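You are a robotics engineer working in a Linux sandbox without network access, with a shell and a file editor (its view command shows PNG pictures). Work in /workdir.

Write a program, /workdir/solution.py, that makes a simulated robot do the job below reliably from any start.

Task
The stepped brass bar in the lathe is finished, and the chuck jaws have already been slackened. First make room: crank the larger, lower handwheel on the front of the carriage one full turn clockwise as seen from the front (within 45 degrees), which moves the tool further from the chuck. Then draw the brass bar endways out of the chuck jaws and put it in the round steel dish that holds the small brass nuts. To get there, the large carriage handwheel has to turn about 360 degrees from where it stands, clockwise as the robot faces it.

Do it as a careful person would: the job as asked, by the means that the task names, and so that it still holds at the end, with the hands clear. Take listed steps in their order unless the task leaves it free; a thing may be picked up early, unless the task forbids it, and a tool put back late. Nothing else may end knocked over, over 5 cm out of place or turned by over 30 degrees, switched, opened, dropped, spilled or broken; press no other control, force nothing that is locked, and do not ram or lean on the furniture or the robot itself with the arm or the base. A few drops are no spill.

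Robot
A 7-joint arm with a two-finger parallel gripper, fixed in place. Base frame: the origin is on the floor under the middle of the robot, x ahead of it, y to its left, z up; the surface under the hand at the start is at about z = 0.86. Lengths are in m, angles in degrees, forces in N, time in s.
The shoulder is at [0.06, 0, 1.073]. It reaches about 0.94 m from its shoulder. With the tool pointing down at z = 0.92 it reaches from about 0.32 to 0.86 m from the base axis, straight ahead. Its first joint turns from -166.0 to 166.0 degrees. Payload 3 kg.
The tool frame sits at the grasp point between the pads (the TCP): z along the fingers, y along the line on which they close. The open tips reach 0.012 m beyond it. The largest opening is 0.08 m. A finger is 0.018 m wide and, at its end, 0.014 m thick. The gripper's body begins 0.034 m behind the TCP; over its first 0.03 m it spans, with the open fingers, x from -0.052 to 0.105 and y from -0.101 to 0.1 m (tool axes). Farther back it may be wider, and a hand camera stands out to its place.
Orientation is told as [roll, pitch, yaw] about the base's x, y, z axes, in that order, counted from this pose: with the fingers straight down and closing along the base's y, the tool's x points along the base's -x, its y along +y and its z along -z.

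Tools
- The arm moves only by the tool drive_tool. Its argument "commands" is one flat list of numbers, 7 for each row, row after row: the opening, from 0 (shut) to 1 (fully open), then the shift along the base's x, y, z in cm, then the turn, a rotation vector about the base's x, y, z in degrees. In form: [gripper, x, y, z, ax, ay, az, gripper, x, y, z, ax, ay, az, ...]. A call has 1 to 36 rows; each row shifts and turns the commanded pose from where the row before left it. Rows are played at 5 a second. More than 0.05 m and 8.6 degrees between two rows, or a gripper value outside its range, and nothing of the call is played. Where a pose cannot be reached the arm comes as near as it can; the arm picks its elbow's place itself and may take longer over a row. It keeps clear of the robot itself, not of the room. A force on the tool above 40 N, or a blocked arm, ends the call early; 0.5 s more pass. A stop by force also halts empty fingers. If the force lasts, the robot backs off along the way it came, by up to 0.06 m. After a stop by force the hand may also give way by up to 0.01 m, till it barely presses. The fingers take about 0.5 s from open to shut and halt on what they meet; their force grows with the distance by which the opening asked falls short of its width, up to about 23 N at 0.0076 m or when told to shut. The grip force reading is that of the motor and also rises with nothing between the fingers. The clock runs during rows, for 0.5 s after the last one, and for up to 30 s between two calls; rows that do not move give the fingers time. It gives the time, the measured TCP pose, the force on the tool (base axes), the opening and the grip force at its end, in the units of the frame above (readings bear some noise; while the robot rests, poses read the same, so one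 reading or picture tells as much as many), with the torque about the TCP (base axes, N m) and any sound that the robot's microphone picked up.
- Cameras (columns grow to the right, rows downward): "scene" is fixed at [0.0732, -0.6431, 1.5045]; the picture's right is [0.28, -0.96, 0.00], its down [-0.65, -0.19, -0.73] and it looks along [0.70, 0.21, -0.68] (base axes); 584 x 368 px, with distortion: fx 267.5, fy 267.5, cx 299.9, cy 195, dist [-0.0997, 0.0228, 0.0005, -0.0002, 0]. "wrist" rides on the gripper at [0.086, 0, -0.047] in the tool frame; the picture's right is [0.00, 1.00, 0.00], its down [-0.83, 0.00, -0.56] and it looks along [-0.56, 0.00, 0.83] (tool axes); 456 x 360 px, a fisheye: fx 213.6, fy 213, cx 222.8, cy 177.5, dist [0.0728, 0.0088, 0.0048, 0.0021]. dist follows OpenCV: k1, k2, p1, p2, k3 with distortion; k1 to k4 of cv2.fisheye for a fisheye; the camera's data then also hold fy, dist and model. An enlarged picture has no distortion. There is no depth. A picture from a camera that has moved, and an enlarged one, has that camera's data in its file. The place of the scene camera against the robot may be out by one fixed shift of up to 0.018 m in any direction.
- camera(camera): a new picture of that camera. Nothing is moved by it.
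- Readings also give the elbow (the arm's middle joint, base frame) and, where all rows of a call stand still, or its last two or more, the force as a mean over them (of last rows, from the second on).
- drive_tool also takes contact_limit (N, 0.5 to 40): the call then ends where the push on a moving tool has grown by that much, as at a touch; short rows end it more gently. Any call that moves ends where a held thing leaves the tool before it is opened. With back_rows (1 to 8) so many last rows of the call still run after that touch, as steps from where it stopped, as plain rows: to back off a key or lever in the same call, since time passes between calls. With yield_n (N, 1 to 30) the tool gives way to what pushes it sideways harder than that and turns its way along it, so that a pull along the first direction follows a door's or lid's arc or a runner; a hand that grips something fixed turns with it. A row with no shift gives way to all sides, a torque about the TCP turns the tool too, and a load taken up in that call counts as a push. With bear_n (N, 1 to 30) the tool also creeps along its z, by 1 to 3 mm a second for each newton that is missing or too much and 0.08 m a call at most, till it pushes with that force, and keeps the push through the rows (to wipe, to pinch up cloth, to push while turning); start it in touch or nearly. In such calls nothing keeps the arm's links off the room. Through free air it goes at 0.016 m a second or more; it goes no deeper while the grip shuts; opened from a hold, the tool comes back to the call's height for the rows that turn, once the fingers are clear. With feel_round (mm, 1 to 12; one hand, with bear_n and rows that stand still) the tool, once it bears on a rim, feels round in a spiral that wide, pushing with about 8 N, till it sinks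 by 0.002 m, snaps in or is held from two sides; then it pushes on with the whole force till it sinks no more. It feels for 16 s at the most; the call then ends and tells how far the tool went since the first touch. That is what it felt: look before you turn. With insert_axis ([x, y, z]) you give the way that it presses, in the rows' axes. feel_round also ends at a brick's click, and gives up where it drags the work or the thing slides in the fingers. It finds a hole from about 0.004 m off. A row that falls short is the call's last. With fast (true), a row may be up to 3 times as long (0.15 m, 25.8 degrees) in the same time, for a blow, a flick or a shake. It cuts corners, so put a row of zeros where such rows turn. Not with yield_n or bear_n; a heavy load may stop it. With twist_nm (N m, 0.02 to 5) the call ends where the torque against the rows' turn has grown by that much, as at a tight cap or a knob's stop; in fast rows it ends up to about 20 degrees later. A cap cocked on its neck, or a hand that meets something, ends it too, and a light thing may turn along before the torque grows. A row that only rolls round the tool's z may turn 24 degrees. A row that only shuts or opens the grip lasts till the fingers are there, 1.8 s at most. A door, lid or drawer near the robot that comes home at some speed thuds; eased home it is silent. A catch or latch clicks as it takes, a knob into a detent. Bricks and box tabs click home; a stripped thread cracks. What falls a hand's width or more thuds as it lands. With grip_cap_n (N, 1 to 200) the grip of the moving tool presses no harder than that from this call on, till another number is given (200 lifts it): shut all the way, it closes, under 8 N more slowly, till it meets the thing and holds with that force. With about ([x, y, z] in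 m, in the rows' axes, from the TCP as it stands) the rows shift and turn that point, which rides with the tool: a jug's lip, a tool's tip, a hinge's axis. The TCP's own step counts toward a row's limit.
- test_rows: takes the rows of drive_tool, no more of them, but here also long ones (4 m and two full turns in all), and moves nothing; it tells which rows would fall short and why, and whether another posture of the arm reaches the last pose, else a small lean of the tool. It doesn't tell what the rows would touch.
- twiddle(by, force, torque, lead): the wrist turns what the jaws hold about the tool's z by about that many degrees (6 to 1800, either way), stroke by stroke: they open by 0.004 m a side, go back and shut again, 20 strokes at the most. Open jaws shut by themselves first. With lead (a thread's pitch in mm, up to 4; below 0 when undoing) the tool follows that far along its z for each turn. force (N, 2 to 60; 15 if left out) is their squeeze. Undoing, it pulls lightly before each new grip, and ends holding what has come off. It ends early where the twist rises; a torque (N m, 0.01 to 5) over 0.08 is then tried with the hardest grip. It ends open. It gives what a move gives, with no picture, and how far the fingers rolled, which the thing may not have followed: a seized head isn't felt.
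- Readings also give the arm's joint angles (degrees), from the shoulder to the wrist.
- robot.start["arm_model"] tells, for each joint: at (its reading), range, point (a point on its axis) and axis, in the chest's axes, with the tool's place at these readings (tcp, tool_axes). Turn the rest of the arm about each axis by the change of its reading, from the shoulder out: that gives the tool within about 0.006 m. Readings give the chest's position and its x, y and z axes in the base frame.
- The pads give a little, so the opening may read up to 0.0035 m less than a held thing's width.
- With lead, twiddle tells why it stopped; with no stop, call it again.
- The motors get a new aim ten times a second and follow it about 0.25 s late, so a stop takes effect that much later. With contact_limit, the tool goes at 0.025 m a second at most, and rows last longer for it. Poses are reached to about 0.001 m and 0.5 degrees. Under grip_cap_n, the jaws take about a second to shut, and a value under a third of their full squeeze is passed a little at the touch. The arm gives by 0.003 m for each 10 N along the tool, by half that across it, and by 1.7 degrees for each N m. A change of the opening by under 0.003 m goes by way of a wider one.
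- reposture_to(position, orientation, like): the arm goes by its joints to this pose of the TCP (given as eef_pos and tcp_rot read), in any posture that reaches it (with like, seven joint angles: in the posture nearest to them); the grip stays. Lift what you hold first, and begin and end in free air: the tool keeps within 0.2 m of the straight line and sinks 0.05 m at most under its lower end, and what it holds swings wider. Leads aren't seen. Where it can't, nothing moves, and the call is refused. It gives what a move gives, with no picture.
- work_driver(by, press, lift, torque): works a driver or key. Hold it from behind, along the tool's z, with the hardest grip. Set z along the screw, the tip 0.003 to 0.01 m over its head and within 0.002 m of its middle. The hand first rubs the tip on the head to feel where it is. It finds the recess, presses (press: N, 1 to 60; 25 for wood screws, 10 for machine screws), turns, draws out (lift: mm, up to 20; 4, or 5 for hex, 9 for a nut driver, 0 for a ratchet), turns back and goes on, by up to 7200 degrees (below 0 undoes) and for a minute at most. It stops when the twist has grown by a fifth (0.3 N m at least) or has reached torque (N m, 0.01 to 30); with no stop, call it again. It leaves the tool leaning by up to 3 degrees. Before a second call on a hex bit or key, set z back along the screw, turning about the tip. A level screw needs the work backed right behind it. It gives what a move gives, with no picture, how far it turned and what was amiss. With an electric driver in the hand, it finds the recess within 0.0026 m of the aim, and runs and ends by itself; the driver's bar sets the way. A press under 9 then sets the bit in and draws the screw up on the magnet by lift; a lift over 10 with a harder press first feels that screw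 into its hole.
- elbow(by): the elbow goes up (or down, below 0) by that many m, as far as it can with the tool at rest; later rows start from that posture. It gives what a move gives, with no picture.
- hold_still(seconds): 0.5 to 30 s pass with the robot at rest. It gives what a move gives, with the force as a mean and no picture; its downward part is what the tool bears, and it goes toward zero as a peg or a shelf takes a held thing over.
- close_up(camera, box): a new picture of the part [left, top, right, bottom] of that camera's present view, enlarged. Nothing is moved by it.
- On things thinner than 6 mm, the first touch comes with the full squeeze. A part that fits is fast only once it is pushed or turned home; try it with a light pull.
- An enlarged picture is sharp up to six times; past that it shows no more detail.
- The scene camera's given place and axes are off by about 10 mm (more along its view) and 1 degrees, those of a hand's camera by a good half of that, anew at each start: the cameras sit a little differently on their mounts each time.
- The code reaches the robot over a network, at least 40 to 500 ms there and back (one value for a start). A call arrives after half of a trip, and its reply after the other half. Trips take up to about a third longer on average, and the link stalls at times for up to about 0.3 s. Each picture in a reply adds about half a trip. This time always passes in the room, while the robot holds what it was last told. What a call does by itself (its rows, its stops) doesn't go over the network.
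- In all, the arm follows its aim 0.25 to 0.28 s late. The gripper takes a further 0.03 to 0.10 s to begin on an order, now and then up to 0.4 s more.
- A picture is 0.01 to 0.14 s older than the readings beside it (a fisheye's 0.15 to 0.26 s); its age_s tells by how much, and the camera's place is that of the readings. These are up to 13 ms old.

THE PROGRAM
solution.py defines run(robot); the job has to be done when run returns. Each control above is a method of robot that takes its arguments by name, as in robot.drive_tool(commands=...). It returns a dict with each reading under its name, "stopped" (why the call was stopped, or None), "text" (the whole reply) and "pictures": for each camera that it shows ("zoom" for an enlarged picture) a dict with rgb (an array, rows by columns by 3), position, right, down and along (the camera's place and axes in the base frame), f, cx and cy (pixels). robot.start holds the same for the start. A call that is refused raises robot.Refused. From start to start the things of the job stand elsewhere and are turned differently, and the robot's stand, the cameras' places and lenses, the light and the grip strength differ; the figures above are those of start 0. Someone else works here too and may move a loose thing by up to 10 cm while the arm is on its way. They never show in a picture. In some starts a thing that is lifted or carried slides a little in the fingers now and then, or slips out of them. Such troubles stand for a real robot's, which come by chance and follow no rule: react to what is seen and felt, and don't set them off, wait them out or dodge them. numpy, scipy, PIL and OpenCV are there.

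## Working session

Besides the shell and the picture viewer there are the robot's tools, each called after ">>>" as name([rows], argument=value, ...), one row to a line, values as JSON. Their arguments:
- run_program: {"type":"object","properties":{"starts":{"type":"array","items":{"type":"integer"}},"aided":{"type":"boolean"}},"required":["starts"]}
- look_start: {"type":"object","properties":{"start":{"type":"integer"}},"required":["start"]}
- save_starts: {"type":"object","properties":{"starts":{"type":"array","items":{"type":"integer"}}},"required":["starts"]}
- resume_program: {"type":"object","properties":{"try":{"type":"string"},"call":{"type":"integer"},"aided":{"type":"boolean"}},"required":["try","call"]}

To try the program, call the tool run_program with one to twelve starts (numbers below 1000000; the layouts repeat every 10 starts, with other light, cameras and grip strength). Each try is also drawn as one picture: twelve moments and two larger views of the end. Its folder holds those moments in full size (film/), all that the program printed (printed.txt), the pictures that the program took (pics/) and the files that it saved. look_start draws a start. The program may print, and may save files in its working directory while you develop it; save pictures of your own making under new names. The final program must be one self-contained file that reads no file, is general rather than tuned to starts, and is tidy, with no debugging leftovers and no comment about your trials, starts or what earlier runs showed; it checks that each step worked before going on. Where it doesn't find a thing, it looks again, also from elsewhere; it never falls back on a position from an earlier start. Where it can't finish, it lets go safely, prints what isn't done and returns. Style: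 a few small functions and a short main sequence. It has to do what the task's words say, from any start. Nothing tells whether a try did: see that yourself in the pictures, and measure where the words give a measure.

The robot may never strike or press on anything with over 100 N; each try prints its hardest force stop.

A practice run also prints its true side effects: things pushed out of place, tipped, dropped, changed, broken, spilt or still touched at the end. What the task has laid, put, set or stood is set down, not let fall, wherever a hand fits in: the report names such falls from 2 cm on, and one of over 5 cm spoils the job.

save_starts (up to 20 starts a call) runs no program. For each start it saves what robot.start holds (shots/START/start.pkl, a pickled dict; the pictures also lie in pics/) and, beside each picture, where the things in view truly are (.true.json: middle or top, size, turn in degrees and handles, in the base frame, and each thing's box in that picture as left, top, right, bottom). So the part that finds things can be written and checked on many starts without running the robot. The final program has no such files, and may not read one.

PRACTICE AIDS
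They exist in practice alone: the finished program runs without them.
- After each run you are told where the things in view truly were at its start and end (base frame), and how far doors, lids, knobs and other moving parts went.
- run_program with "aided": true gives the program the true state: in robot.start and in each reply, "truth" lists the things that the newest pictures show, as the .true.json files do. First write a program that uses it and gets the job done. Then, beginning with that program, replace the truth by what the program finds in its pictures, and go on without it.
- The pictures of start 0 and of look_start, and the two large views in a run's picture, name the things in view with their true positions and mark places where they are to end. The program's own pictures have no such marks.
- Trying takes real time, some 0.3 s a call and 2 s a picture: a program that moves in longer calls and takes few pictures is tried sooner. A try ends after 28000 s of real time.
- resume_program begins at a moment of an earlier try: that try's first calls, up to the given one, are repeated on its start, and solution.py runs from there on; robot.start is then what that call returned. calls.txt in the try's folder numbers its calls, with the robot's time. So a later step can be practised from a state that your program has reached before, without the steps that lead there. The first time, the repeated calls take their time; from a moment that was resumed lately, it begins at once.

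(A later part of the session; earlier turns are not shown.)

>>> run_program(starts=[730,41821,99362,520073,8804,61495,377776,2047,650918,18289])

```text
start 730: the program ran to its end; ended at 172 s after 117 calls; force stops 0; side effects: none; picture: runs/059_start730/film.png
truly, at the start (base frame, m): large carriage handwheel middle [0.675, 0.196, 0.92], turned to 1890.0 degrees (shut 0.0, open 360.0); stepped brass bar middle [0.627, 0.448, 1.051], turned 45.0 degrees; steel parts dish middle [0.32, 0.204, 0.881], turned -168.0 degrees; spare union nut middle [0.317, 0.178, 0.878], turned -145.0 degrees; spare union nut middle [0.343, 0.193, 0.878], turned -122.0 degrees; spare union nut middle [0.294, 0.198, 0.878], turned -168.0 degrees; spare union nut middle [0.337, 0.223, 0.878], turned -99.0 degrees; spare union nut middle [0.306, 0.226, 0.878], turned -76.0 degrees; cross slide handwheel middle [0.661, 0.162, 0.998], turned to 0.0 degrees (shut 0.0, open 360.0); tool post lever middle [0.709, 0.243, 1.101], turned to 0.0 degrees (shut 0.0, open 90.0); swarf-covered tool holder middle [0.705, 0.3, 1.073], turned -45.0 degrees; direction switch middle [0.429, 0.451, 0.985], turned to 45.0 degrees (shut -45.0, open 45.0); top slide middle [0.739, 0.247, 1.038], slid to -0.0 (shut -0.008, open 0.03); chuck jaw middle [0.61, 0.434, 1.045], slid to 0.0008 (shut -0.001, open 0.009)
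truly, at the end (base frame, m): large carriage handwheel middle [0.69, 0.182, 0.92], turned to 2252.3 degrees (shut 0.0, open 360.0); stepped brass bar middle [0.318, 0.216, 0.878], turned 86.0 degrees; steel parts dish middle [0.32, 0.204, 0.881], turned -168.0 degrees; spare union nut middle [0.306, 0.228, 0.878], turned -77.0 degrees; spare union nut middle [0.294, 0.198, 0.878], turned -168.0 degrees; spare union nut middle [0.337, 0.225, 0.878], turned -97.0 degrees; spare union nut middle [0.317, 0.178, 0.878], turned -145.0 degrees; spare union nut middle [0.343, 0.193, 0.878], turned -122.0 degrees; direction switch middle [0.429, 0.451, 0.985], turned to 45.0 degrees (shut -45.0, open 45.0); speed dial middle [0.375, 0.505, 0.987], turned to 40.0 degrees (shut -120.0, open 120.0); red stop button middle [0.427, 0.453, 0.932], slid to -0.0 (shut 0.0, open 0.005); green start button middle [0.372, 0.511, 0.932], slid to -0.0 (shut 0.0, open 0.005); red isolator switch middle [0.174, 0.59, 0.93], turned to 90.0 degrees (shut 0.0, open 90.0); chuck jaw middle [0.61, 0.434, 1.045], slid to 0.0008 (shut -0.001, open 0.009); lathe chuck middle [0.599, 0.475, 1.052], turned to -0.0 degrees (shut 0.0, open 360.0); black rubber mat middle [0.505, 0.578, 1.127], turned -45.0 degrees
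truly, parts that move: large carriage handwheel turns from 0 (shut) to 360 (open) degrees: 1890 at the start, 1890 to 2252.3 on the way, 2252.3 at the end; cross slide handwheel turns from 0 (shut) to 360 (open) degrees: 0 at the start, 0 to 0.2 on the way, 0.2 at the end; tool post lever turns from 0 (shut) to 90 (open) degrees: 0 at the start, 0 to 0 on the way, 0 at the end; direction switch turns from -45 (shut) to 45 (open) degrees: 45 at the start, 45 to 45 on the way, 45 at the end; top slide slides from -8 (shut) to 30 (open) mm: -0 at the start, -0 to -0 on the way, -0 at the end; chuck jaw slides from -1 (shut) to 9 (open) mm: 0.8 at the start, 0.8 to 0.8 on the way, 0.8 at the end; lathe chuck turns from 0 (shut) to 360 (open) degrees: -0 at the start, -0 to -0 on the way, -0 at the end; red stop button slides from 0 (shut) to 5 (open) mm: -0 at the start, -0 to -0 on the way, -0 at the end

start 41821: the program ran to its end; ended at 177 s after 120 calls; force stops 0; side effects: none; picture: runs/059_start41821/film.png
truly, at the start (base frame, m): large carriage handwheel middle [0.64, 0.231, 0.92], turned to 1890.0 degrees (shut 0.0, open 360.0); stepped brass bar middle [0.592, 0.483, 1.051], turned 45.0 degrees; steel parts dish middle [0.163, 0.33, 0.881], turned 40.0 degrees; tool post lever middle [0.673, 0.278, 1.101], turned to 0.0 degrees (shut 0.0, open 90.0); cross slide handwheel middle [0.626, 0.197, 0.998], turned to 0.0 degrees (shut 0.0, open 360.0); top slide middle [0.703, 0.282, 1.038], slid to -0.0 (shut -0.008, open 0.03); swarf-covered tool holder middle [0.67, 0.335, 1.073], turned -45.0 degrees; small top slide handwheel middle [0.782, 0.203, 1.033], turned to 0.0 degrees (shut 0.0, open 360.0); cross slide middle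 [0.719, 0.286, 1.004], slid to 0.0 (shut -0.02, open 0.012); feed lever middle [0.704, 0.172, 0.93], turned to 0.0 degrees (shut 0.0, open 50.0); tailstock quill middle [0.832, 0.243, 1.052], slid to 0.0 (shut 0.0, open 0.036); tailstock clamp lever middle [0.879, 0.122, 1.043], turned to 0.0 degrees (shut 0.0, open 60.0); lathe carriage middle [0.746, 0.299, 0.967], slid to 0.105 (shut -0.024, open 0.13)
truly, at the end (base frame, m): large carriage handwheel middle [0.655, 0.217, 0.92], turned to 2253.1 degrees (shut 0.0, open 360.0); stepped brass bar middle [0.165, 0.334, 0.878], turned -178.0 degrees; steel parts dish middle [0.163, 0.33, 0.881], turned 40.0 degrees; spare union nut middle [0.154, 0.354, 0.878], turned 63.0 degrees; spare union nut middle [0.137, 0.328, 0.878], turned 86.0 degrees; spare union nut middle [0.183, 0.347, 0.878], turned 40.0 degrees; spare union nut middle [0.157, 0.305, 0.878], turned 109.0 degrees; spare union nut middle [0.186, 0.317, 0.878], turned 132.0 degrees; red isolator switch middle [0.139, 0.625, 0.93], turned to 90.0 degrees (shut 0.0, open 90.0); speed dial middle [0.34, 0.541, 0.987], turned to 40.0 degrees (shut -120.0, open 120.0); green start button middle [0.336, 0.546, 0.932], slid to -0.0 (shut 0.0, open 0.005); direction switch middle [0.394, 0.486, 0.985], turned to 45.0 degrees (shut -45.0, open 45.0); red stop button middle [0.392, 0.488, 0.932], slid to -0.0 (shut 0.0, open 0.005); chuck key middle [0.049, 0.698, 0.866], turned 137.0 degrees; clean spare tool holder middle [-0.003, 0.76, 0.897], turned -35.0 degrees; belt door middle [0.37, 0.711, 1.015], turned to 0.0 degrees (shut 0.0, open 88.0)
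truly, parts that move: large carriage handwheel turns from 0 (shut) to 360 (open) degrees: 1890 at the start, 1888.3 to 2253.1 on the way, 2253.1 at the end; tool post lever turns from 0 (shut) to 90 (open) degrees: 0 at the start, 0 to 0 on the way, 0 at the end; cross slide handwheel turns from 0 (shut) to 360 (open) degrees: 0 at the start, 0 to 0.2 on the way, 0.2 at the end; top slide slides from -8 (shut) to 30 (open) mm: -0 at the start, -0 to -0 on the way, -0 at the end; small top slide handwheel turns from 0 (shut) to 360 (open) degrees: 0 at the start, 0 to 0 on the way, 0 at the end; cross slide slides from -20 (shut) to 12 (open) mm: 0 at the start, 0 to 0 on the way, 0 at the end; feed lever turns from 0 (shut) to 50 (open) degrees: 0 at the start, 0 to 0.1 on the way, 0.1 at the end; tailstock quill slides from 0 (shut) to 36 (open) mm: 0 at the start, 0 to 0 on the way, 0 at the end

start 99362: the program ran to its end; ended at 179 s after 117 calls; force stops 0; side effects: none; picture: runs/059_start99362/film.png
truly, at the start (base frame, m): large carriage handwheel middle [0.64, 0.231, 0.92], turned to 1890.0 degrees (shut 0.0, open 360.0); stepped brass bar middle [0.592, 0.483, 1.051], turned 45.0 degrees; steel parts dish middle [0.296, 0.218, 0.881], turned -35.0 degrees; cross slide handwheel middle [0.626, 0.197, 0.998], turned to 0.0 degrees (shut 0.0, open 360.0); tool post lever middle [0.673, 0.278, 1.101], turned to 0.0 degrees (shut 0.0, open 90.0); spare union nut middle [0.317, 0.203, 0.878], turned -35.0 degrees; spare union nut middle [0.288, 0.193, 0.878], turned 57.0 degrees
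truly, at the end (base frame, m): large carriage handwheel middle [0.654, 0.217, 0.92], turned to 2248.9 degrees (shut 0.0, open 360.0); stepped brass bar middle [0.298, 0.222, 0.878], turned 162.0 degrees; steel parts dish middle [0.296, 0.218, 0.881], turned -35.0 degrees; spare union nut middle [0.287, 0.242, 0.878], turned 11.0 degrees; spare union nut middle [0.27, 0.217, 0.878], turned 34.0 degrees; spare union nut middle [0.316, 0.233, 0.878], turned -12.0 degrees; spare union nut middle [0.288, 0.193, 0.878], turned 57.0 degrees; spare union nut middle [0.317, 0.203, 0.878], turned -35.0 degrees; direction switch middle [0.394, 0.486, 0.985], turned to 45.0 degrees (shut -45.0, open 45.0); speed dial middle [0.34, 0.541, 0.987], turned to 40.0 degrees (shut -120.0, open 120.0); red stop button middle [0.392, 0.488, 0.932], slid to -0.0 (shut 0.0, open 0.005); green start button middle [0.336, 0.546, 0.932], slid to -0.0 (shut 0.0, open 0.005); red isolator switch middle [0.139, 0.625, 0.93], turned to 90.0 degrees (shut 0.0, open 90.0); chuck jaw middle [0.574, 0.469, 1.045], slid to 0.0008 (shut -0.001, open 0.009); lathe chuck middle [0.564, 0.511, 1.052], turned to -0.0 degrees (shut 0.0, open 360.0); black rubber mat middle [0.47, 0.613, 1.127], turned -45.0 degrees
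truly, parts that move: large carriage handwheel turns from 0 (shut) to 360 (open) degrees: 1890 at the start, 1889 to 2248.9 on the way, 2248.9 at the end; cross slide handwheel turns from 0 (shut) to 360 (open) degrees: 0 at the start, 0 to 0.2 on the way, 0.2 at the end; tool post lever turns from 0 (shut) to 90 (open) degrees: 0 at the start, 0 to 0 on the way, 0 at the end; direction switch turns from -45 (shut) to 45 (open) degrees: 45 at the start, 45 to 45 on the way, 45 at the end; chuck jaw slides from -1 (shut) to 9 (open) mm: 0.8 at the start, 0.8 to 0.8 on the way, 0.8 at the end; lathe chuck turns from 0 (shut) to 360 (open) degrees: -0 at the start, -0 to -0 on the way, -0 at the end; red stop button slides from 0 (shut) to 5 (open) mm: -0 at the start, -0 to -0 on the way, -0 at the end; top slide slides from -8 (shut) to 30 (open) mm: -0 at the start, -0 to -0 on the way, -0 at the end

start 520073: the program ran to its end; ended at 183 s after 119 calls; force stops 0; side effects: none; picture: runs/059_start520073/film.png
truly, at the start (base frame, m): large carriage handwheel middle [0.616, -0.289, 0.92], turned to 1890.0 degrees (shut 0.0, open 360.0); stepped brass bar middle [0.76, -0.077, 1.051], turned 0.0 degrees; steel parts dish middle [0.448, 0.032, 0.881], turned -24.0 degrees
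truly, at the end (base frame, m): large carriage handwheel middle [0.616, -0.309, 0.92], turned to 2252.3 degrees (shut 0.0, open 360.0); stepped brass bar middle [0.44, 0.024, 0.878], turned 63.0 degrees; steel parts dish middle [0.448, 0.032, 0.881], turned -24.0 degrees; speed dial middle [0.623, 0.142, 0.987], turned to 40.0 degrees (shut -120.0, open 120.0); spare union nut middle [0.435, 0.054, 0.878], turned 22.0 degrees; spare union nut middle [0.465, 0.051, 0.878], turned -1.0 degrees; direction switch middle [0.622, 0.065, 0.985], turned to 45.0 degrees (shut -45.0, open 45.0); spare union nut middle [0.423, 0.026, 0.878], turned 45.0 degrees; spare union nut middle [0.472, 0.021, 0.878], turned -24.0 degrees; spare union nut middle [0.445, 0.004, 0.878], turned 67.0 degrees; green start button middle [0.624, 0.148, 0.932], slid to -0.0 (shut 0.0, open 0.005); red stop button middle [0.623, 0.068, 0.932], slid to -0.0 (shut 0.0, open 0.005); red isolator switch middle [0.54, 0.344, 0.93], turned to 90.0 degrees (shut 0.0, open 90.0); black rubber mat middle [0.766, 0.101, 1.127], turned -90.0 degrees; belt door middle [0.764, 0.241, 1.015], turned to 0.0 degrees (shut 0.0, open 88.0); lathe chuck middle [0.759, -0.038, 1.052], turned to -0.0 degrees (shut 0.0, open 360.0)
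truly, parts that move: large carriage handwheel turns from 0 (shut) to 360 (open) degrees: 1890 at the start, 1888.4 to 2252.3 on the way, 2252.3 at the end; tool post lever turns from 0 (shut) to 90 (open) degrees: 0 at the start, 0 to 0 on the way, 0 at the end; direction switch turns from -45 (shut) to 45 (open) degrees: 45 at the start, 45 to 45 on the way, 45 at the end; chuck jaw slides from -1 (shut) to 9 (open) mm: 0.8 at the start, 0.8 to 0.8 on the way, 0.8 at the end; cross slide handwheel turns from 0 (shut) to 360 (open) degrees: 0 at the start, 0 to 0.2 on the way, 0.2 at the end; lathe chuck turns from 0 (shut) to 360 (open) degrees: -0 at the start, -0 to -0 on the way, -0 at the end; red stop button slides from 0 (shut) to 5 (open) mm: -0 at the start, -0 to -0 on the way, -0 at the end; speed dial turns from -120 (shut) to 120 (open) degrees: 40 at the start, 40 to 40 on the way, 40 at the end

start 8804: the program ran to its end; ended at 169 s after 120 calls; force stops 0; side effects: none; picture: runs/059_start8804/film.png
truly, at the start (base frame, m): large carriage handwheel middle [0.569, 0.302, 0.92], turned to 1890.0 degrees (shut 0.0, open 360.0); stepped brass bar middle [0.521, 0.554, 1.051], turned 45.0 degrees; steel parts dish middle [0.242, 0.255, 0.881], turned -143.0 degrees; cross slide handwheel middle [0.555, 0.268, 0.998], turned to 0.0 degrees (shut 0.0, open 360.0); tool post lever middle [0.603, 0.349, 1.101], turned to 0.0 degrees (shut 0.0, open 90.0)
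truly, at the end (base frame, m): large carriage handwheel middle [0.584, 0.288, 0.92], turned to 2255.5 degrees (shut 0.0, open 360.0); stepped brass bar middle [0.241, 0.247, 0.878], turned 144.0 degrees; steel parts dish middle [0.242, 0.255, 0.881], turned -143.0 degrees; spare union nut middle [0.221, 0.27, 0.878], turned -51.0 degrees; spare union nut middle [0.25, 0.28, 0.878], turned -74.0 degrees; spare union nut middle [0.222, 0.24, 0.878], turned -143.0 degrees; spare union nut middle [0.268, 0.256, 0.878], turned -97.0 degrees; spare union nut middle [0.251, 0.231, 0.878], turned -120.0 degrees; direction switch middle [0.323, 0.557, 0.985], turned to 45.0 degrees (shut -45.0, open 45.0); red stop button middle [0.321, 0.559, 0.932], slid to -0.0 (shut 0.0, open 0.005); speed dial middle [0.269, 0.612, 0.987], turned to 40.0 degrees (shut -120.0, open 120.0); chuck jaw middle [0.503, 0.54, 1.045], slid to 0.0008 (shut -0.001, open 0.009); cross slide handwheel middle [0.57, 0.253, 0.998], turned to 0.2 degrees (shut 0.0, open 360.0); lathe chuck middle [0.493, 0.581, 1.052], turned to -0.0 degrees (shut 0.0, open 360.0); red isolator switch middle [0.068, 0.696, 0.93], turned to 90.0 degrees (shut 0.0, open 90.0); chuck jaw middle [0.523, 0.559, 1.075], slid to 0.0008 (shut -0.001, open 0.009)
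truly, parts that move: large carriage handwheel turns from 0 (shut) to 360 (open) degrees: 1890 at the start, 1883.6 to 2255.5 on the way, 2255.5 at the end; cross slide handwheel turns from 0 (shut) to 360 (open) degrees: 0 at the start, 0 to 0.2 on the way, 0.2 at the end; tool post lever turns from 0 (shut) to 90 (open) degrees: 0 at the start, 0 to 0 on the way, 0 at the end; chuck jaw slides from -1 (shut) to 9 (open) mm: 0.8 at the start, 0.8 to 0.8 on the way, 0.8 at the end; direction switch turns from -45 (shut) to 45 (open) degrees: 45 at the start, 45 to 45 on the way, 45 at the end; lathe chuck turns from 0 (shut) to 360 (open) degrees: -0 at the start, -0 to -0 on the way, -0 at the end; top slide slides from -8 (shut) to 30 (open) mm: -0 at the start, -0 to -0 on the way, -0 at the end; red stop button slides from 0 (shut) to 5 (open) mm: -0 at the start, -0 to -0 on the way, -0 at the end

start 61495: the program ran to its end; ended at 166 s after 117 calls; force stops 0; side effects: none; picture: runs/059_start61495/film.png
truly, at the start (base frame, m): large carriage handwheel middle [0.569, 0.302, 0.92], turned to 1890.0 degrees (shut 0.0, open 360.0); stepped brass bar middle [0.521, 0.553, 1.051], turned 45.0 degrees; steel parts dish middle [0.193, 0.404, 0.881], turned -136.0 degrees; cross slide handwheel middle [0.555, 0.268, 0.998], turned to 0.0 degrees (shut 0.0, open 360.0); tool post lever middle [0.603, 0.349, 1.101], turned to 0.0 degrees (shut 0.0, open 90.0); swarf-covered tool holder middle [0.599, 0.406, 1.073], turned -45.0 degrees; top slide middle [0.633, 0.352, 1.038], slid to -0.0 (shut -0.008, open 0.03); small top slide handwheel middle [0.711, 0.273, 1.033], turned to 0.0 degrees (shut 0.0, open 360.0); feed lever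 middle [0.633, 0.243, 0.93], turned to 0.0 degrees (shut 0.0, open 50.0); cross slide middle [0.648, 0.357, 1.004], slid to 0.0 (shut -0.02, open 0.012); tailstock quill middle [0.761, 0.314, 1.052], slid to 0.0 (shut 0.0, open 0.036); lathe carriage middle [0.675, 0.37, 0.967], slid to 0.105 (shut -0.024, open 0.13); chuck jaw middle [0.504, 0.539, 1.045], slid to 0.0008 (shut -0.001, open 0.009)
truly, at the end (base frame, m): large carriage handwheel middle [0.584, 0.288, 0.92], turned to 2251.9 degrees (shut 0.0, open 360.0); stepped brass bar middle [0.188, 0.395, 0.878], turned 158.0 degrees; steel parts dish middle [0.193, 0.404, 0.881], turned -136.0 degrees; spare union nut middle [0.17, 0.415, 0.878], turned -44.0 degrees; spare union nut middle [0.197, 0.429, 0.878], turned -67.0 degrees; spare union nut middle [0.174, 0.385, 0.878], turned -136.0 degrees; spare union nut middle [0.219, 0.408, 0.878], turned -90.0 degrees; spare union nut middle [0.205, 0.381, 0.878], turned -113.0 degrees; speed dial middle [0.269, 0.611, 0.987], turned to 40.0 degrees (shut -120.0, open 120.0); direction switch middle [0.323, 0.557, 0.985], turned to 45.0 degrees (shut -45.0, open 45.0); green start button middle [0.266, 0.616, 0.932], slid to -0.0 (shut 0.0, open 0.005); red stop button middle [0.321, 0.559, 0.932], slid to -0.0 (shut 0.0, open 0.005); red isolator switch middle [0.068, 0.696, 0.93], turned to 90.0 degrees (shut 0.0, open 90.0); black rubber mat middle [0.4, 0.684, 1.127], turned -45.0 degrees; belt door middle [0.299, 0.782, 1.015], turned to 0.0 degrees (shut 0.0, open 88.0); lathe chuck middle [0.493, 0.581, 1.052], turned to -0.0 degrees (shut 0.0, open 360.0)
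truly, parts that move: large carriage handwheel turns from 0 (shut) to 360 (open) degrees: 1890 at the start, 1890 to 2251.9 on the way, 2251.9 at the end; cross slide handwheel turns from 0 (shut) to 360 (open) degrees: 0 at the start, 0 to 0.2 on the way, 0.2 at the end; tool post lever turns from 0 (shut) to 90 (open) degrees: 0 at the start, 0 to 0 on the way, 0 at the end; top slide slides from -8 (shut) to 30 (open) mm: -0 at the start, -0 to -0 on the way, -0 at the end; small top slide handwheel turns from 0 (shut) to 360 (open) degrees: 0 at the start, 0 to 0 on the way, 0 at the end; feed lever turns from 0 (shut) to 50 (open) degrees: 0 at the start, 0 to 0.1 on the way, 0.1 at the end; cross slide slides from -20 (shut) to 12 (open) mm: 0 at the start, 0 to 0 on the way, 0 at the end; tailstock quill slides from 0 (shut) to 36 (open) mm: 0 at the start, 0 to 0 on the way, 0 at the end

start 377776: the program ran to its end; ended at 174 s after 117 calls; force stops 0; side effects: none; picture: runs/059_start377776/film.png
truly, at the start (base frame, m): large carriage handwheel middle [0.666, -0.289, 0.92], turned to 1890.0 degrees (shut 0.0, open 360.0); stepped brass bar middle [0.81, -0.077, 1.051], turned 0.0 degrees; steel parts dish middle [0.385, 0.002, 0.881], turned -20.0 degrees; direction switch middle [0.672, 0.065, 0.985], turned to 45.0 degrees (shut -45.0, open 45.0); speed dial middle [0.673, 0.142, 0.987], turned to 40.0 degrees (shut -120.0, open 120.0); red stop button middle [0.673, 0.068, 0.932], slid to -0.0 (shut 0.0, open 0.005); spare union nut middle [0.409, -0.007, 0.878], turned -20.0 degrees; chuck jaw middle [0.788, -0.075, 1.045], slid to 0.0008 (shut -0.001, open 0.009); spare union nut middle [0.401, 0.022, 0.878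], turned 3.0 degrees; spare union nut middle [0.384, -0.024, 0.878], turned 72.0 degrees; black rubber mat middle [0.816, 0.101, 1.127], turned -90.0 degrees; lathe chuck middle [0.809, -0.038, 1.052], turned to -0.0 degrees (shut 0.0, open 360.0); spare union nut middle [0.37, 0.023, 0.878], turned 26.0 degrees; chuck jaw middle [0.815, -0.075, 1.075], slid to 0.0008 (shut -0.001, open 0.009); spare union nut middle [0.36, -0.005, 0.878], turned 49.0 degrees; green start button middle [0.674, 0.148, 0.932], slid to -0.0 (shut 0.0, open 0.005)
truly, at the end (base frame, m): large carriage handwheel middle [0.666, -0.309, 0.92], turned to 2253.7 degrees (shut 0.0, open 360.0); stepped brass bar middle [0.379, -0.005, 0.878], turned 83.0 degrees; steel parts dish middle [0.385, 0.002, 0.881], turned -20.0 degrees; spare union nut middle [0.37, 0.023, 0.878], turned 26.0 degrees; spare union nut middle [0.401, 0.022, 0.878], turned 3.0 degrees; spare union nut middle [0.36, -0.005, 0.878], turned 49.0 degrees; spare union nut middle [0.409, -0.007, 0.878], turned -20.0 degrees; spare union nut middle [0.384, -0.024, 0.878], turned 72.0 degrees; direction switch middle [0.672, 0.065, 0.985], turned to 45.0 degrees (shut -45.0, open 45.0); speed dial middle [0.673, 0.142, 0.987], turned to 40.0 degrees (shut -120.0, open 120.0); red stop button middle [0.673, 0.068, 0.932], slid to -0.0 (shut 0.0, open 0.005); green start button middle [0.674, 0.148, 0.932], slid to -0.0 (shut 0.0, open 0.005); red isolator switch middle [0.59, 0.344, 0.93], turned to 90.0 degrees (shut 0.0, open 90.0); chuck jaw middle [0.788, -0.075, 1.045], slid to 0.0008 (shut -0.001, open 0.009); black rubber mat middle [0.816, 0.101, 1.127], turned -90.0 degrees
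truly, parts that move: large carriage handwheel turns from 0 (shut) to 360 (open) degrees: 1890 at the start, 1886.7 to 2253.7 on the way, 2253.7 at the end; direction switch turns from -45 (shut) to 45 (open) degrees: 45 at the start, 45 to 45 on the way, 45 at the end; speed dial turns from -120 (shut) to 120 (open) degrees: 40 at the start, 40 to 40 on the way, 40 at the end; red stop button slides from 0 (shut) to 5 (open) mm: -0 at the start, -0 to -0 on the way, -0 at the end; chuck jaw slides from -1 (shut) to 9 (open) mm: 0.8 at the start, 0.8 to 0.8 on the way, 0.8 at the end; lathe chuck turns from 0 (shut) to 360 (open) degrees: -0 at the start, -0 to -0 on the way, -0 at the end; green start button slides from 0 (shut) to 5 (open) mm: -0 at the start, -0 to -0 on the way, -0 at the end; tool post lever turns from 0 (shut) to 90 (open) degrees: 0 at the start, 0 to 0 on the way, 0 at the end

start 2047: the program ran to its end; ended at 198 s after 120 calls; force stops 0; side effects: none; picture: runs/059_start2047/film.png
truly, at the start (base frame, m): large carriage handwheel middle [0.675, 0.196, 0.92], turned to 1890.0 degrees (shut 0.0, open 360.0); stepped brass bar middle [0.627, 0.448, 1.051], turned 45.0 degrees; steel parts dish middle [0.215, 0.412, 0.881], turned -165.0 degrees; cross slide handwheel middle [0.661, 0.162, 0.998], turned to 0.0 degrees (shut 0.0, open 360.0); tool post lever middle [0.709, 0.243, 1.101], turned to 0.0 degrees (shut 0.0, open 90.0); small top slide handwheel middle [0.817, 0.168, 1.033], turned to 0.0 degrees (shut 0.0, open 360.0)
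truly, at the end (base frame, m): large carriage handwheel middle [0.69, 0.182, 0.92], turned to 2251.9 degrees (shut 0.0, open 360.0); stepped brass bar middle [0.215, 0.417, 0.878], turned 160.0 degrees; steel parts dish middle [0.215, 0.412, 0.881], turned -165.0 degrees; red isolator switch middle [0.174, 0.59, 0.93], turned to 90.0 degrees (shut 0.0, open 90.0); spare union nut middle [0.2, 0.433, 0.878], turned -73.0 degrees; spare union nut middle [0.19, 0.405, 0.878], turned -165.0 degrees; spare union nut middle [0.231, 0.432, 0.878], turned -96.0 degrees; spare union nut middle [0.214, 0.386, 0.878], turned -142.0 degrees; spare union nut middle [0.239, 0.403, 0.878], turned -119.0 degrees; speed dial middle [0.375, 0.505, 0.987], turned to 40.0 degrees (shut -120.0, open 120.0); green start button middle [0.372, 0.511, 0.932], slid to -0.0 (shut 0.0, open 0.005); chuck key middle [0.084, 0.663, 0.866], turned 137.0 degrees; direction switch middle [0.429, 0.451, 0.985], turned to 45.0 degrees (shut -45.0, open 45.0); red stop button middle [0.427, 0.453, 0.932], slid to -0.0 (shut 0.0, open 0.005); clean spare tool holder middle [0.032, 0.725, 0.897], turned -35.0 degrees; belt door middle [0.405, 0.676, 1.015], turned to 0.0 degrees (shut 0.0, open 88.0)
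truly, parts that move: large carriage handwheel turns from 0 (shut) to 360 (open) degrees: 1890 at the start, 1890 to 2251.9 on the way, 2251.9 at the end; cross slide handwheel turns from 0 (shut) to 360 (open) degrees: 0 at the start, 0 to 0.2 on the way, 0.2 at the end; tool post lever turns from 0 (shut) to 90 (open) degrees: 0 at the start, 0 to 0 on the way, 0 at the end; small top slide handwheel turns from 0 (shut) to 360 (open) degrees: 0 at the start, 0 to 0 on the way, 0 at the end; direction switch turns from -45 (shut) to 45 (open) degrees: 45 at the start, 45 to 45 on the way, 45 at the end; speed dial turns from -120 (shut) to 120 (open) degrees: 40 at the start, 40 to 40 on the way, 40 at the end; red stop button slides from 0 (shut) to 5 (open) mm: -0 at the start, -0 to -0 on the way, -0 at the end; chuck jaw slides from -1 (shut) to 9 (open) mm: 0.8 at the start, 0.8 to 0.8 on the way, 0.8 at the end

start 650918: the program ran to its end; ended at 193 s after 117 calls; force stops 0; side effects: none; picture: runs/059_start650918/film.png
truly, at the start (base frame, m): large carriage handwheel middle [0.428, 0.514, 0.92], turned to 1890.0 degrees (shut 0.0, open 360.0); stepped brass bar middle [0.379, 0.766, 1.051], turned 45.0 degrees; steel parts dish middle [0.15, 0.481, 0.881], turned 69.0 degrees
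truly, at the end (base frame, m): large carriage handwheel middle [0.442, 0.5, 0.92], turned to 2250.6 degrees (shut 0.0, open 360.0); stepped brass bar middle [0.147, 0.478, 0.878], turned -38.0 degrees; steel parts dish middle [0.15, 0.481, 0.881], turned 69.0 degrees; spare union nut middle [0.13, 0.497, 0.878], turned 92.0 degrees; spare union nut middle [0.159, 0.505, 0.878], turned 69.0 degrees; spare union nut middle [0.128, 0.466, 0.878], turned 115.0 degrees; spare union nut middle [0.176, 0.48, 0.878], turned 161.0 degrees; spare union nut middle [0.157, 0.456, 0.878], turned 138.0 degrees; direction switch middle [0.182, 0.769, 0.985], turned to 45.0 degrees (shut -45.0, open 45.0); red stop button middle [0.18, 0.771, 0.932], slid to -0.0 (shut 0.0, open 0.005); speed dial middle [0.128, 0.824, 0.987], turned to 40.0 degrees (shut -120.0, open 120.0); green start button middle [0.124, 0.829, 0.932], slid to -0.0 (shut 0.0, open 0.005); chuck jaw middle [0.362, 0.752, 1.045], slid to 0.0008 (shut -0.001, open 0.009); cross slide handwheel middle [0.428, 0.466, 0.998], turned to 0.2 degrees (shut 0.0, open 360.0); lathe chuck middle [0.351, 0.793, 1.052], turned to -0.0 degrees (shut 0.0, open 360.0); chuck jaw middle [0.382, 0.771, 1.075], slid to 0.0008 (shut -0.001, open 0.009)
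truly, parts that move: large carriage handwheel turns from 0 (shut) to 360 (open) degrees: 1890 at the start, 1889.6 to 2250.6 on the way, 2250.6 at the end; tool post lever turns from 0 (shut) to 90 (open) degrees: 0 at the start, 0 to 0 on the way, 0 at the end; direction switch turns from -45 (shut) to 45 (open) degrees: 45 at the start, 45 to 45 on the way, 45 at the end; cross slide handwheel turns from 0 (shut) to 360 (open) degrees: 0 at the start, 0 to 0.2 on the way, 0.2 at the end; chuck jaw slides from -1 (shut) to 9 (open) mm: 0.8 at the start, 0.8 to 0.8 on the way, 0.8 at the end; lathe chuck turns from 0 (shut) to 360 (open) degrees: -0 at the start, -0 to -0 on the way, -0 at the end; red stop button slides from 0 (shut) to 5 (open) mm: -0 at the start, -0 to -0 on the way, -0 at the end; speed dial turns from -120 (shut) to 120 (open) degrees: 40 at the start, 40 to 40 on the way, 40 at the end

start 18289: the program ran to its end; ended at 183 s after 117 calls; force stops 0; side effects: none; picture: runs/059_start18289/film.png
truly, at the start (base frame, m): large carriage handwheel middle [0.373, -0.64, 0.92], turned to 1890.0 degrees (shut 0.0, open 360.0); steel parts dish middle [0.519, -0.172, 0.881], turned 12.0 degrees; tool post lever middle [0.419, -0.673, 1.101], turned to 0.0 degrees (shut 0.0, open 90.0); cross slide handwheel middle [0.338, -0.626, 0.998], turned to 0.0 degrees (shut 0.0, open 360.0); swarf-covered tool holder middle [0.476, -0.67, 1.073], turned -135.0 degrees; top slide middle [0.423, -0.703, 1.038], slid to -0.0 (shut -0.008, open 0.03); direction switch middle [0.628, -0.394, 0.985], turned to 45.0 degrees (shut -45.0, open 45.0); cross slide middle [0.428, -0.719, 1.004], slid to 0.0 (shut -0.02, open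 0.012); lathe chuck middle [0.652, -0.563, 1.052], turned to -0.0 degrees (shut 0.0, open 360.0); feed lever middle [0.313, -0.704, 0.93], turned to 0.0 degrees (shut 0.0, open 50.0); small top slide handwheel middle [0.344, -0.782, 1.033], turned to 0.0 degrees (shut 0.0, open 360.0); red stop button middle [0.63, -0.392, 0.932], slid to -0.0 (shut 0.0, open 0.005); speed dial middle [0.682, -0.34, 0.987], turned to 40.0 degrees (shut -120.0, open 120.0); lathe carriage middle [0.44, -0.746, 0.967], slid to 0.105 (shut -0.024, open 0.13)
truly, at the end (base frame, m): large carriage handwheel middle [0.359, -0.654, 0.92], turned to 2250.8 degrees (shut 0.0, open 360.0); stepped brass bar middle [0.514, -0.172, 0.878], turned 124.0 degrees; steel parts dish middle [0.519, -0.172, 0.881], turned 12.0 degrees; spare union nut middle [0.523, -0.147, 0.878], turned 35.0 degrees; spare union nut middle [0.544, -0.167, 0.878], turned 12.0 degrees; spare union nut middle [0.495, -0.162, 0.878], turned 58.0 degrees; spare union nut middle [0.532, -0.195, 0.878], turned 104.0 degrees; spare union nut middle [0.502, -0.192, 0.878], turned 81.0 degrees; red isolator switch middle [0.767, -0.138, 0.93], turned to 90.0 degrees (shut 0.0, open 90.0); speed dial middle [0.682, -0.34, 0.987], turned to 40.0 degrees (shut -120.0, open 120.0); green start button middle [0.687, -0.336, 0.932], slid to -0.0 (shut 0.0, open 0.005); direction switch middle [0.628, -0.394, 0.985], turned to 45.0 degrees (shut -45.0, open 45.0); red stop button middle [0.63, -0.392, 0.932], slid to -0.0 (shut 0.0, open 0.005); chuck key middle [0.84, -0.048, 0.866], turned 47.0 degrees; belt door middle [0.853, -0.369, 1.015], turned to 0.0 degrees (shut 0.0, open 88.0); clean spare tool holder middle [0.901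, 0.003, 0.897], turned -125.0 degrees
truly, parts that move: large carriage handwheel turns from 0 (shut) to 360 (open) degrees: 1890 at the start, 1889.1 to 2250.8 on the way, 2250.8 at the end; tool post lever turns from 0 (shut) to 90 (open) degrees: 0 at the start, 0 to 0 on the way, 0 at the end; cross slide handwheel turns from 0 (shut) to 360 (open) degrees: 0 at the start, 0 to 0.2 on the way, 0.2 at the end; top slide slides from -8 (shut) to 30 (open) mm: -0 at the start, -0 to -0 on the way, -0 at the end; direction switch turns from -45 (shut) to 45 (open) degrees: 45 at the start, 45 to 45 on the way, 45 at the end; cross slide slides from -20 (shut) to 12 (open) mm: 0 at the start, 0 to 0 on the way, 0 at the end; lathe chuck turns from 0 (shut) to 360 (open) degrees: -0 at the start, -0 to -0 on the way, -0 at the end; feed lever turns from 0 (shut) to 50 (open) degrees: 0 at the start, 0 to 0.1 on the way, 0.1 at the end
```

>>> run_program(starts=[143210,5591,78652,690033,31904,226115,9036,845127,56238,402349,11115,765432])

```text
start 143210: the program ran to its end; ended at 191 s after 117 calls; force stops 0; side effects: none; picture: runs/060_start143210/film.png
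truly, at the start (base frame, m): large carriage handwheel middle [0.675, 0.196, 0.92], turned to 1890.0 degrees (shut 0.0, open 360.0); stepped brass bar middle [0.627, 0.448, 1.051], turned 45.0 degrees; steel parts dish middle [0.32, 0.204, 0.881], turned -168.0 degrees; direction switch middle [0.429, 0.451, 0.985], turned to 45.0 degrees (shut -45.0, open 45.0); speed dial middle [0.375, 0.505, 0.987], turned to 40.0 degrees (shut -120.0, open 120.0); spare union nut middle [0.306, 0.226, 0.878], turned -76.0 degrees; spare union nut middle [0.294, 0.198, 0.878], turned -168.0 degrees; spare union nut middle [0.337, 0.223, 0.878], turned -99.0 degrees; spare union nut middle [0.317, 0.178, 0.878], turned -145.0 degrees; red stop button middle [0.427, 0.453, 0.932], slid to -0.0 (shut 0.0, open 0.005); green start button middle [0.372, 0.511, 0.932], slid to -0.0 (shut 0.0, open 0.005); black rubber mat middle [0.505, 0.578, 1.127], turned -45.0 degrees; chuck jaw middle [0.61, 0.434, 1.045], slid to 0.0008 (shut -0.001, open 0.009); red isolator switch middle [0.174, 0.59, 0.93], turned to 90.0 degrees (shut 0.0, open 90.0); lathe chuck middle [0.599, 0.475, 1.052], turned to -0.0 degrees (shut 0.0, open 360.0); chuck jaw middle [0.629, 0.453, 1.075], slid to 0.0008 (shut -0.001, open 0.009)
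truly, at the end (base frame, m): large carriage handwheel middle [0.69, 0.182, 0.92], turned to 2253.4 degrees (shut 0.0, open 360.0); stepped brass bar middle [0.32, 0.211, 0.878], turned 156.0 degrees; steel parts dish middle [0.32, 0.204, 0.881], turned -168.0 degrees; spare union nut middle [0.306, 0.226, 0.878], turned -76.0 degrees; spare union nut middle [0.294, 0.198, 0.878], turned -168.0 degrees; spare union nut middle [0.337, 0.223, 0.878], turned -99.0 degrees; spare union nut middle [0.317, 0.178, 0.878], turned -145.0 degrees; spare union nut middle [0.343, 0.193, 0.878], turned -122.0 degrees; direction switch middle [0.429, 0.451, 0.985], turned to 45.0 degrees (shut -45.0, open 45.0); speed dial middle [0.375, 0.505, 0.987], turned to 40.0 degrees (shut -120.0, open 120.0); red stop button middle [0.427, 0.453, 0.932], slid to -0.0 (shut 0.0, open 0.005); green start button middle [0.372, 0.511, 0.932], slid to -0.0 (shut 0.0, open 0.005); red isolator switch middle [0.174, 0.59, 0.93], turned to 90.0 degrees (shut 0.0, open 90.0); chuck jaw middle [0.61, 0.434, 1.045], slid to 0.0008 (shut -0.001, open 0.009); lathe chuck middle [0.599, 0.475, 1.052], turned to -0.0 degrees (shut 0.0, open 360.0); black rubber mat middle [0.505, 0.578, 1.127], turned -45.0 degrees
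truly, parts that move: large carriage handwheel turns from 0 (shut) to 360 (open) degrees: 1890 at the start, 1890 to 2253.4 on the way, 2253.4 at the end; direction switch turns from -45 (shut) to 45 (open) degrees: 45 at the start, 45 to 45 on the way, 45 at the end; speed dial turns from -120 (shut) to 120 (open) degrees: 40 at the start, 40 to 40 on the way, 40 at the end; red stop button slides from 0 (shut) to 5 (open) mm: -0 at the start, -0 to -0 on the way, -0 at the end; green start button slides from 0 (shut) to 5 (open) mm: -0 at the start, -0 to -0 on the way, -0 at the end; chuck jaw slides from -1 (shut) to 9 (open) mm: 0.8 at the start, 0.8 to 0.8 on the way, 0.8 at the end; red isolator switch turns from 0 (shut) to 90 (open) degrees: 90 at the start, 90 to 90 on the way, 90 at the end; lathe chuck turns from 0 (shut) to 360 (open) degrees: -0 at the start, -0 to -0 on the way, -0 at the end

start 5591: the program ran to its end; ended at 186 s after 130 calls; force stops 0; side effects: none; picture: runs/060_start5591/film.png
truly, at the start (base frame, m): large carriage handwheel middle [0.64, 0.232, 0.92], turned to 1890.0 degrees (shut 0.0, open 360.0); steel parts dish middle [0.163, 0.33, 0.881], turned 40.0 degrees; cross slide handwheel middle [0.626, 0.197, 0.998], turned to 0.0 degrees (shut 0.0, open 360.0); tool post lever middle [0.673, 0.278, 1.101], turned to 0.0 degrees (shut 0.0, open 90.0); feed lever middle [0.704, 0.172, 0.93], turned to 0.0 degrees (shut 0.0, open 50.0); small top slide handwheel middle [0.781, 0.203, 1.033], turned to 0.0 degrees (shut 0.0, open 360.0); tailstock clamp lever middle [0.879, 0.123, 1.043], turned to 0.0 degrees (shut 0.0, open 60.0)
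truly, at the end (base frame, m): large carriage handwheel middle [0.654, 0.217, 0.92], turned to 2251.9 degrees (shut 0.0, open 360.0); stepped brass bar middle [0.163, 0.333, 0.878], turned -175.0 degrees; steel parts dish middle [0.163, 0.33, 0.881], turned 40.0 degrees; spare union nut middle [0.153, 0.354, 0.878], turned 63.0 degrees; spare union nut middle [0.137, 0.328, 0.878], turned 86.0 degrees; spare union nut middle [0.183, 0.347, 0.878], turned 40.0 degrees; spare union nut middle [0.157, 0.305, 0.878], turned 109.0 degrees; spare union nut middle [0.185, 0.317, 0.878], turned 132.0 degrees; red isolator switch middle [0.138, 0.625, 0.93], turned to 90.0 degrees (shut 0.0, open 90.0); speed dial middle [0.34, 0.541, 0.987], turned to 40.0 degrees (shut -120.0, open 120.0); green start button middle [0.336, 0.546, 0.932], slid to -0.0 (shut 0.0, open 0.005); direction switch middle [0.394, 0.486, 0.985], turned to 45.0 degrees (shut -45.0, open 45.0); red stop button middle [0.392, 0.488, 0.932], slid to -0.0 (shut 0.0, open 0.005); chuck key middle [0.048, 0.698, 0.866], turned 137.0 degrees; clean spare tool holder middle [-0.003, 0.76, 0.897], turned -35.0 degrees; belt door middle [0.369, 0.711, 1.015], turned to 0.0 degrees (shut 0.0, open 88.0)
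truly, parts that move: large carriage handwheel turns from 0 (shut) to 360 (open) degrees: 1890 at the start, 1889.1 to 2251.9 on the way, 2251.9 at the end; cross slide handwheel turns from 0 (shut) to 360 (open) degrees: 0 at the start, 0 to 0.2 on the way, 0.2 at the end; tool post lever turns from 0 (shut) to 90 (open) degrees: 0 at the start, 0 to 0 on the way, 0 at the end; feed lever turns from 0 (shut) to 50 (open) degrees: 0 at the start, 0 to 0.1 on the way, 0.1 at the end; small top slide handwheel turns from 0 (shut) to 360 (open) degrees: 0 at the start, 0 to 0 on the way, -0 at the end; tailstock clamp lever turns from 0 (shut) to 60 (open) degrees: 0 at the start, 0 to 0 on the way, 0 at the end; direction switch turns from -45 (shut) to 45 (open) degrees: 45 at the start, 45 to 45 on the way, 45 at the end; speed dial turns from -120 (shut) to 120 (open) degrees: 40 at the start, 40 to 40 on the way, 40 at the end

start 78652: the program ran to its end; ended at 202 s after 117 calls; force stops 0; side effects: none; picture: runs/060_start78652/film.png
truly, at the start (base frame, m): large carriage handwheel middle [0.64, 0.231, 0.92], turned to 1890.0 degrees (shut 0.0, open 360.0); steel parts dish middle [0.296, 0.218, 0.881], turned -35.0 degrees; speed dial middle [0.34, 0.541, 0.987], turned to 40.0 degrees (shut -120.0, open 120.0); black rubber mat middle [0.47, 0.613, 1.127], turned -45.0 degrees; red isolator switch middle [0.139, 0.625, 0.93], turned to 90.0 degrees (shut 0.0, open 90.0); direction switch middle [0.394, 0.486, 0.985], turned to 45.0 degrees (shut -45.0, open 45.0); belt door middle [0.37, 0.711, 1.015], turned to 0.0 degrees (shut 0.0, open 88.0); green start button middle [0.336, 0.546, 0.932], slid to -0.0 (shut 0.0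, open 0.005); red stop button middle [0.392, 0.488, 0.932], slid to -0.0 (shut 0.0, open 0.005); lathe chuck middle [0.564, 0.511, 1.052], turned to -0.0 degrees (shut 0.0, open 360.0); chuck key middle [0.049, 0.698, 0.866], turned 137.0 degrees
truly, at the end (base frame, m): large carriage handwheel middle [0.654, 0.217, 0.92], turned to 2251.9 degrees (shut 0.0, open 360.0); stepped brass bar middle [0.298, 0.224, 0.878], turned 162.0 degrees; steel parts dish middle [0.296, 0.218, 0.881], turned -35.0 degrees; spare union nut middle [0.287, 0.242, 0.878], turned 11.0 degrees; spare union nut middle [0.27, 0.217, 0.878], turned 34.0 degrees; spare union nut middle [0.316, 0.233, 0.878], turned -12.0 degrees; spare union nut middle [0.288, 0.193, 0.878], turned 57.0 degrees; spare union nut middle [0.317, 0.203, 0.878], turned -35.0 degrees; direction switch middle [0.394, 0.486, 0.985], turned to 45.0 degrees (shut -45.0, open 45.0); speed dial middle [0.34, 0.541, 0.987], turned to 40.0 degrees (shut -120.0, open 120.0); red stop button middle [0.392, 0.488, 0.932], slid to -0.0 (shut 0.0, open 0.005); green start button middle [0.336, 0.546, 0.932], slid to -0.0 (shut 0.0, open 0.005); red isolator switch middle [0.139, 0.625, 0.93], turned to 90.0 degrees (shut 0.0, open 90.0); chuck jaw middle [0.574, 0.469, 1.045], slid to 0.0008 (shut -0.001, open 0.009); lathe chuck middle [0.564, 0.511, 1.052], turned to -0.0 degrees (shut 0.0, open 360.0); black rubber mat middle [0.47, 0.613, 1.127], turned -45.0 degrees
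truly, parts that move: large carriage handwheel turns from 0 (shut) to 360 (open) degrees: 1890 at the start, 1890 to 2251.9 on the way, 2251.9 at the end; speed dial turns from -120 (shut) to 120 (open) degrees: 40 at the start, 40 to 40 on the way, 40 at the end; red isolator switch turns from 0 (shut) to 90 (open) degrees: 90 at the start, 90 to 90 on the way, 90 at the end; direction switch turns from -45 (shut) to 45 (open) degrees: 45 at the start, 45 to 45 on the way, 45 at the end; belt door turns from 0 (shut) to 88 (open) degrees: 0 at the start, 0 to 0 on the way, 0 at the end; green start button slides from 0 (shut) to 5 (open) mm: -0 at the start, -0 to -0 on the way, -0 at the end; red stop button slides from 0 (shut) to 5 (open) mm: -0 at the start, -0 to -0 on the way, -0 at the end; lathe chuck turns from 0 (shut) to 360 (open) degrees: -0 at the start, -0 to -0 on the way, -0 at the end

start 690033: the program ran to its end; ended at 180 s after 117 calls; force stops 0; side effects: none; picture: runs/060_start690033/film.png
truly, at the start (base frame, m): large carriage handwheel middle [0.616, -0.289, 0.92], turned to 1890.0 degrees (shut 0.0, open 360.0); stepped brass bar middle [0.76, -0.077, 1.051], turned 0.0 degrees; steel parts dish middle [0.448, 0.032, 0.881], turned -24.0 degrees; direction switch middle [0.622, 0.065, 0.985], turned to 45.0 degrees (shut -45.0, open 45.0); black rubber mat middle [0.766, 0.101, 1.127], turned -90.0 degrees; speed dial middle [0.623, 0.142, 0.987], turned to 40.0 degrees (shut -120.0, open 120.0); chuck jaw middle [0.738, -0.075, 1.045], slid to 0.0008 (shut -0.001, open 0.009); lathe chuck middle [0.759, -0.038, 1.052], turned to -0.0 degrees (shut 0.0, open 360.0); chuck jaw middle [0.765, -0.075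, 1.075], slid to 0.0008 (shut -0.001, open 0.009); red stop button middle [0.623, 0.068, 0.932], slid to -0.0 (shut 0.0, open 0.005); green start button middle [0.624, 0.148, 0.932], slid to -0.0 (shut 0.0, open 0.005); spare union nut middle [0.465, 0.051, 0.878], turned -1.0 degrees; spare union nut middle [0.472, 0.021, 0.878], turned -24.0 degrees; spare union nut middle [0.446, 0.006, 0.878], turned 68.0 degrees; spare union nut middle [0.435, 0.054, 0.878], turned 22.0 degrees; spare union nut middle [0.423, 0.026, 0.878], turned 45.0 degrees
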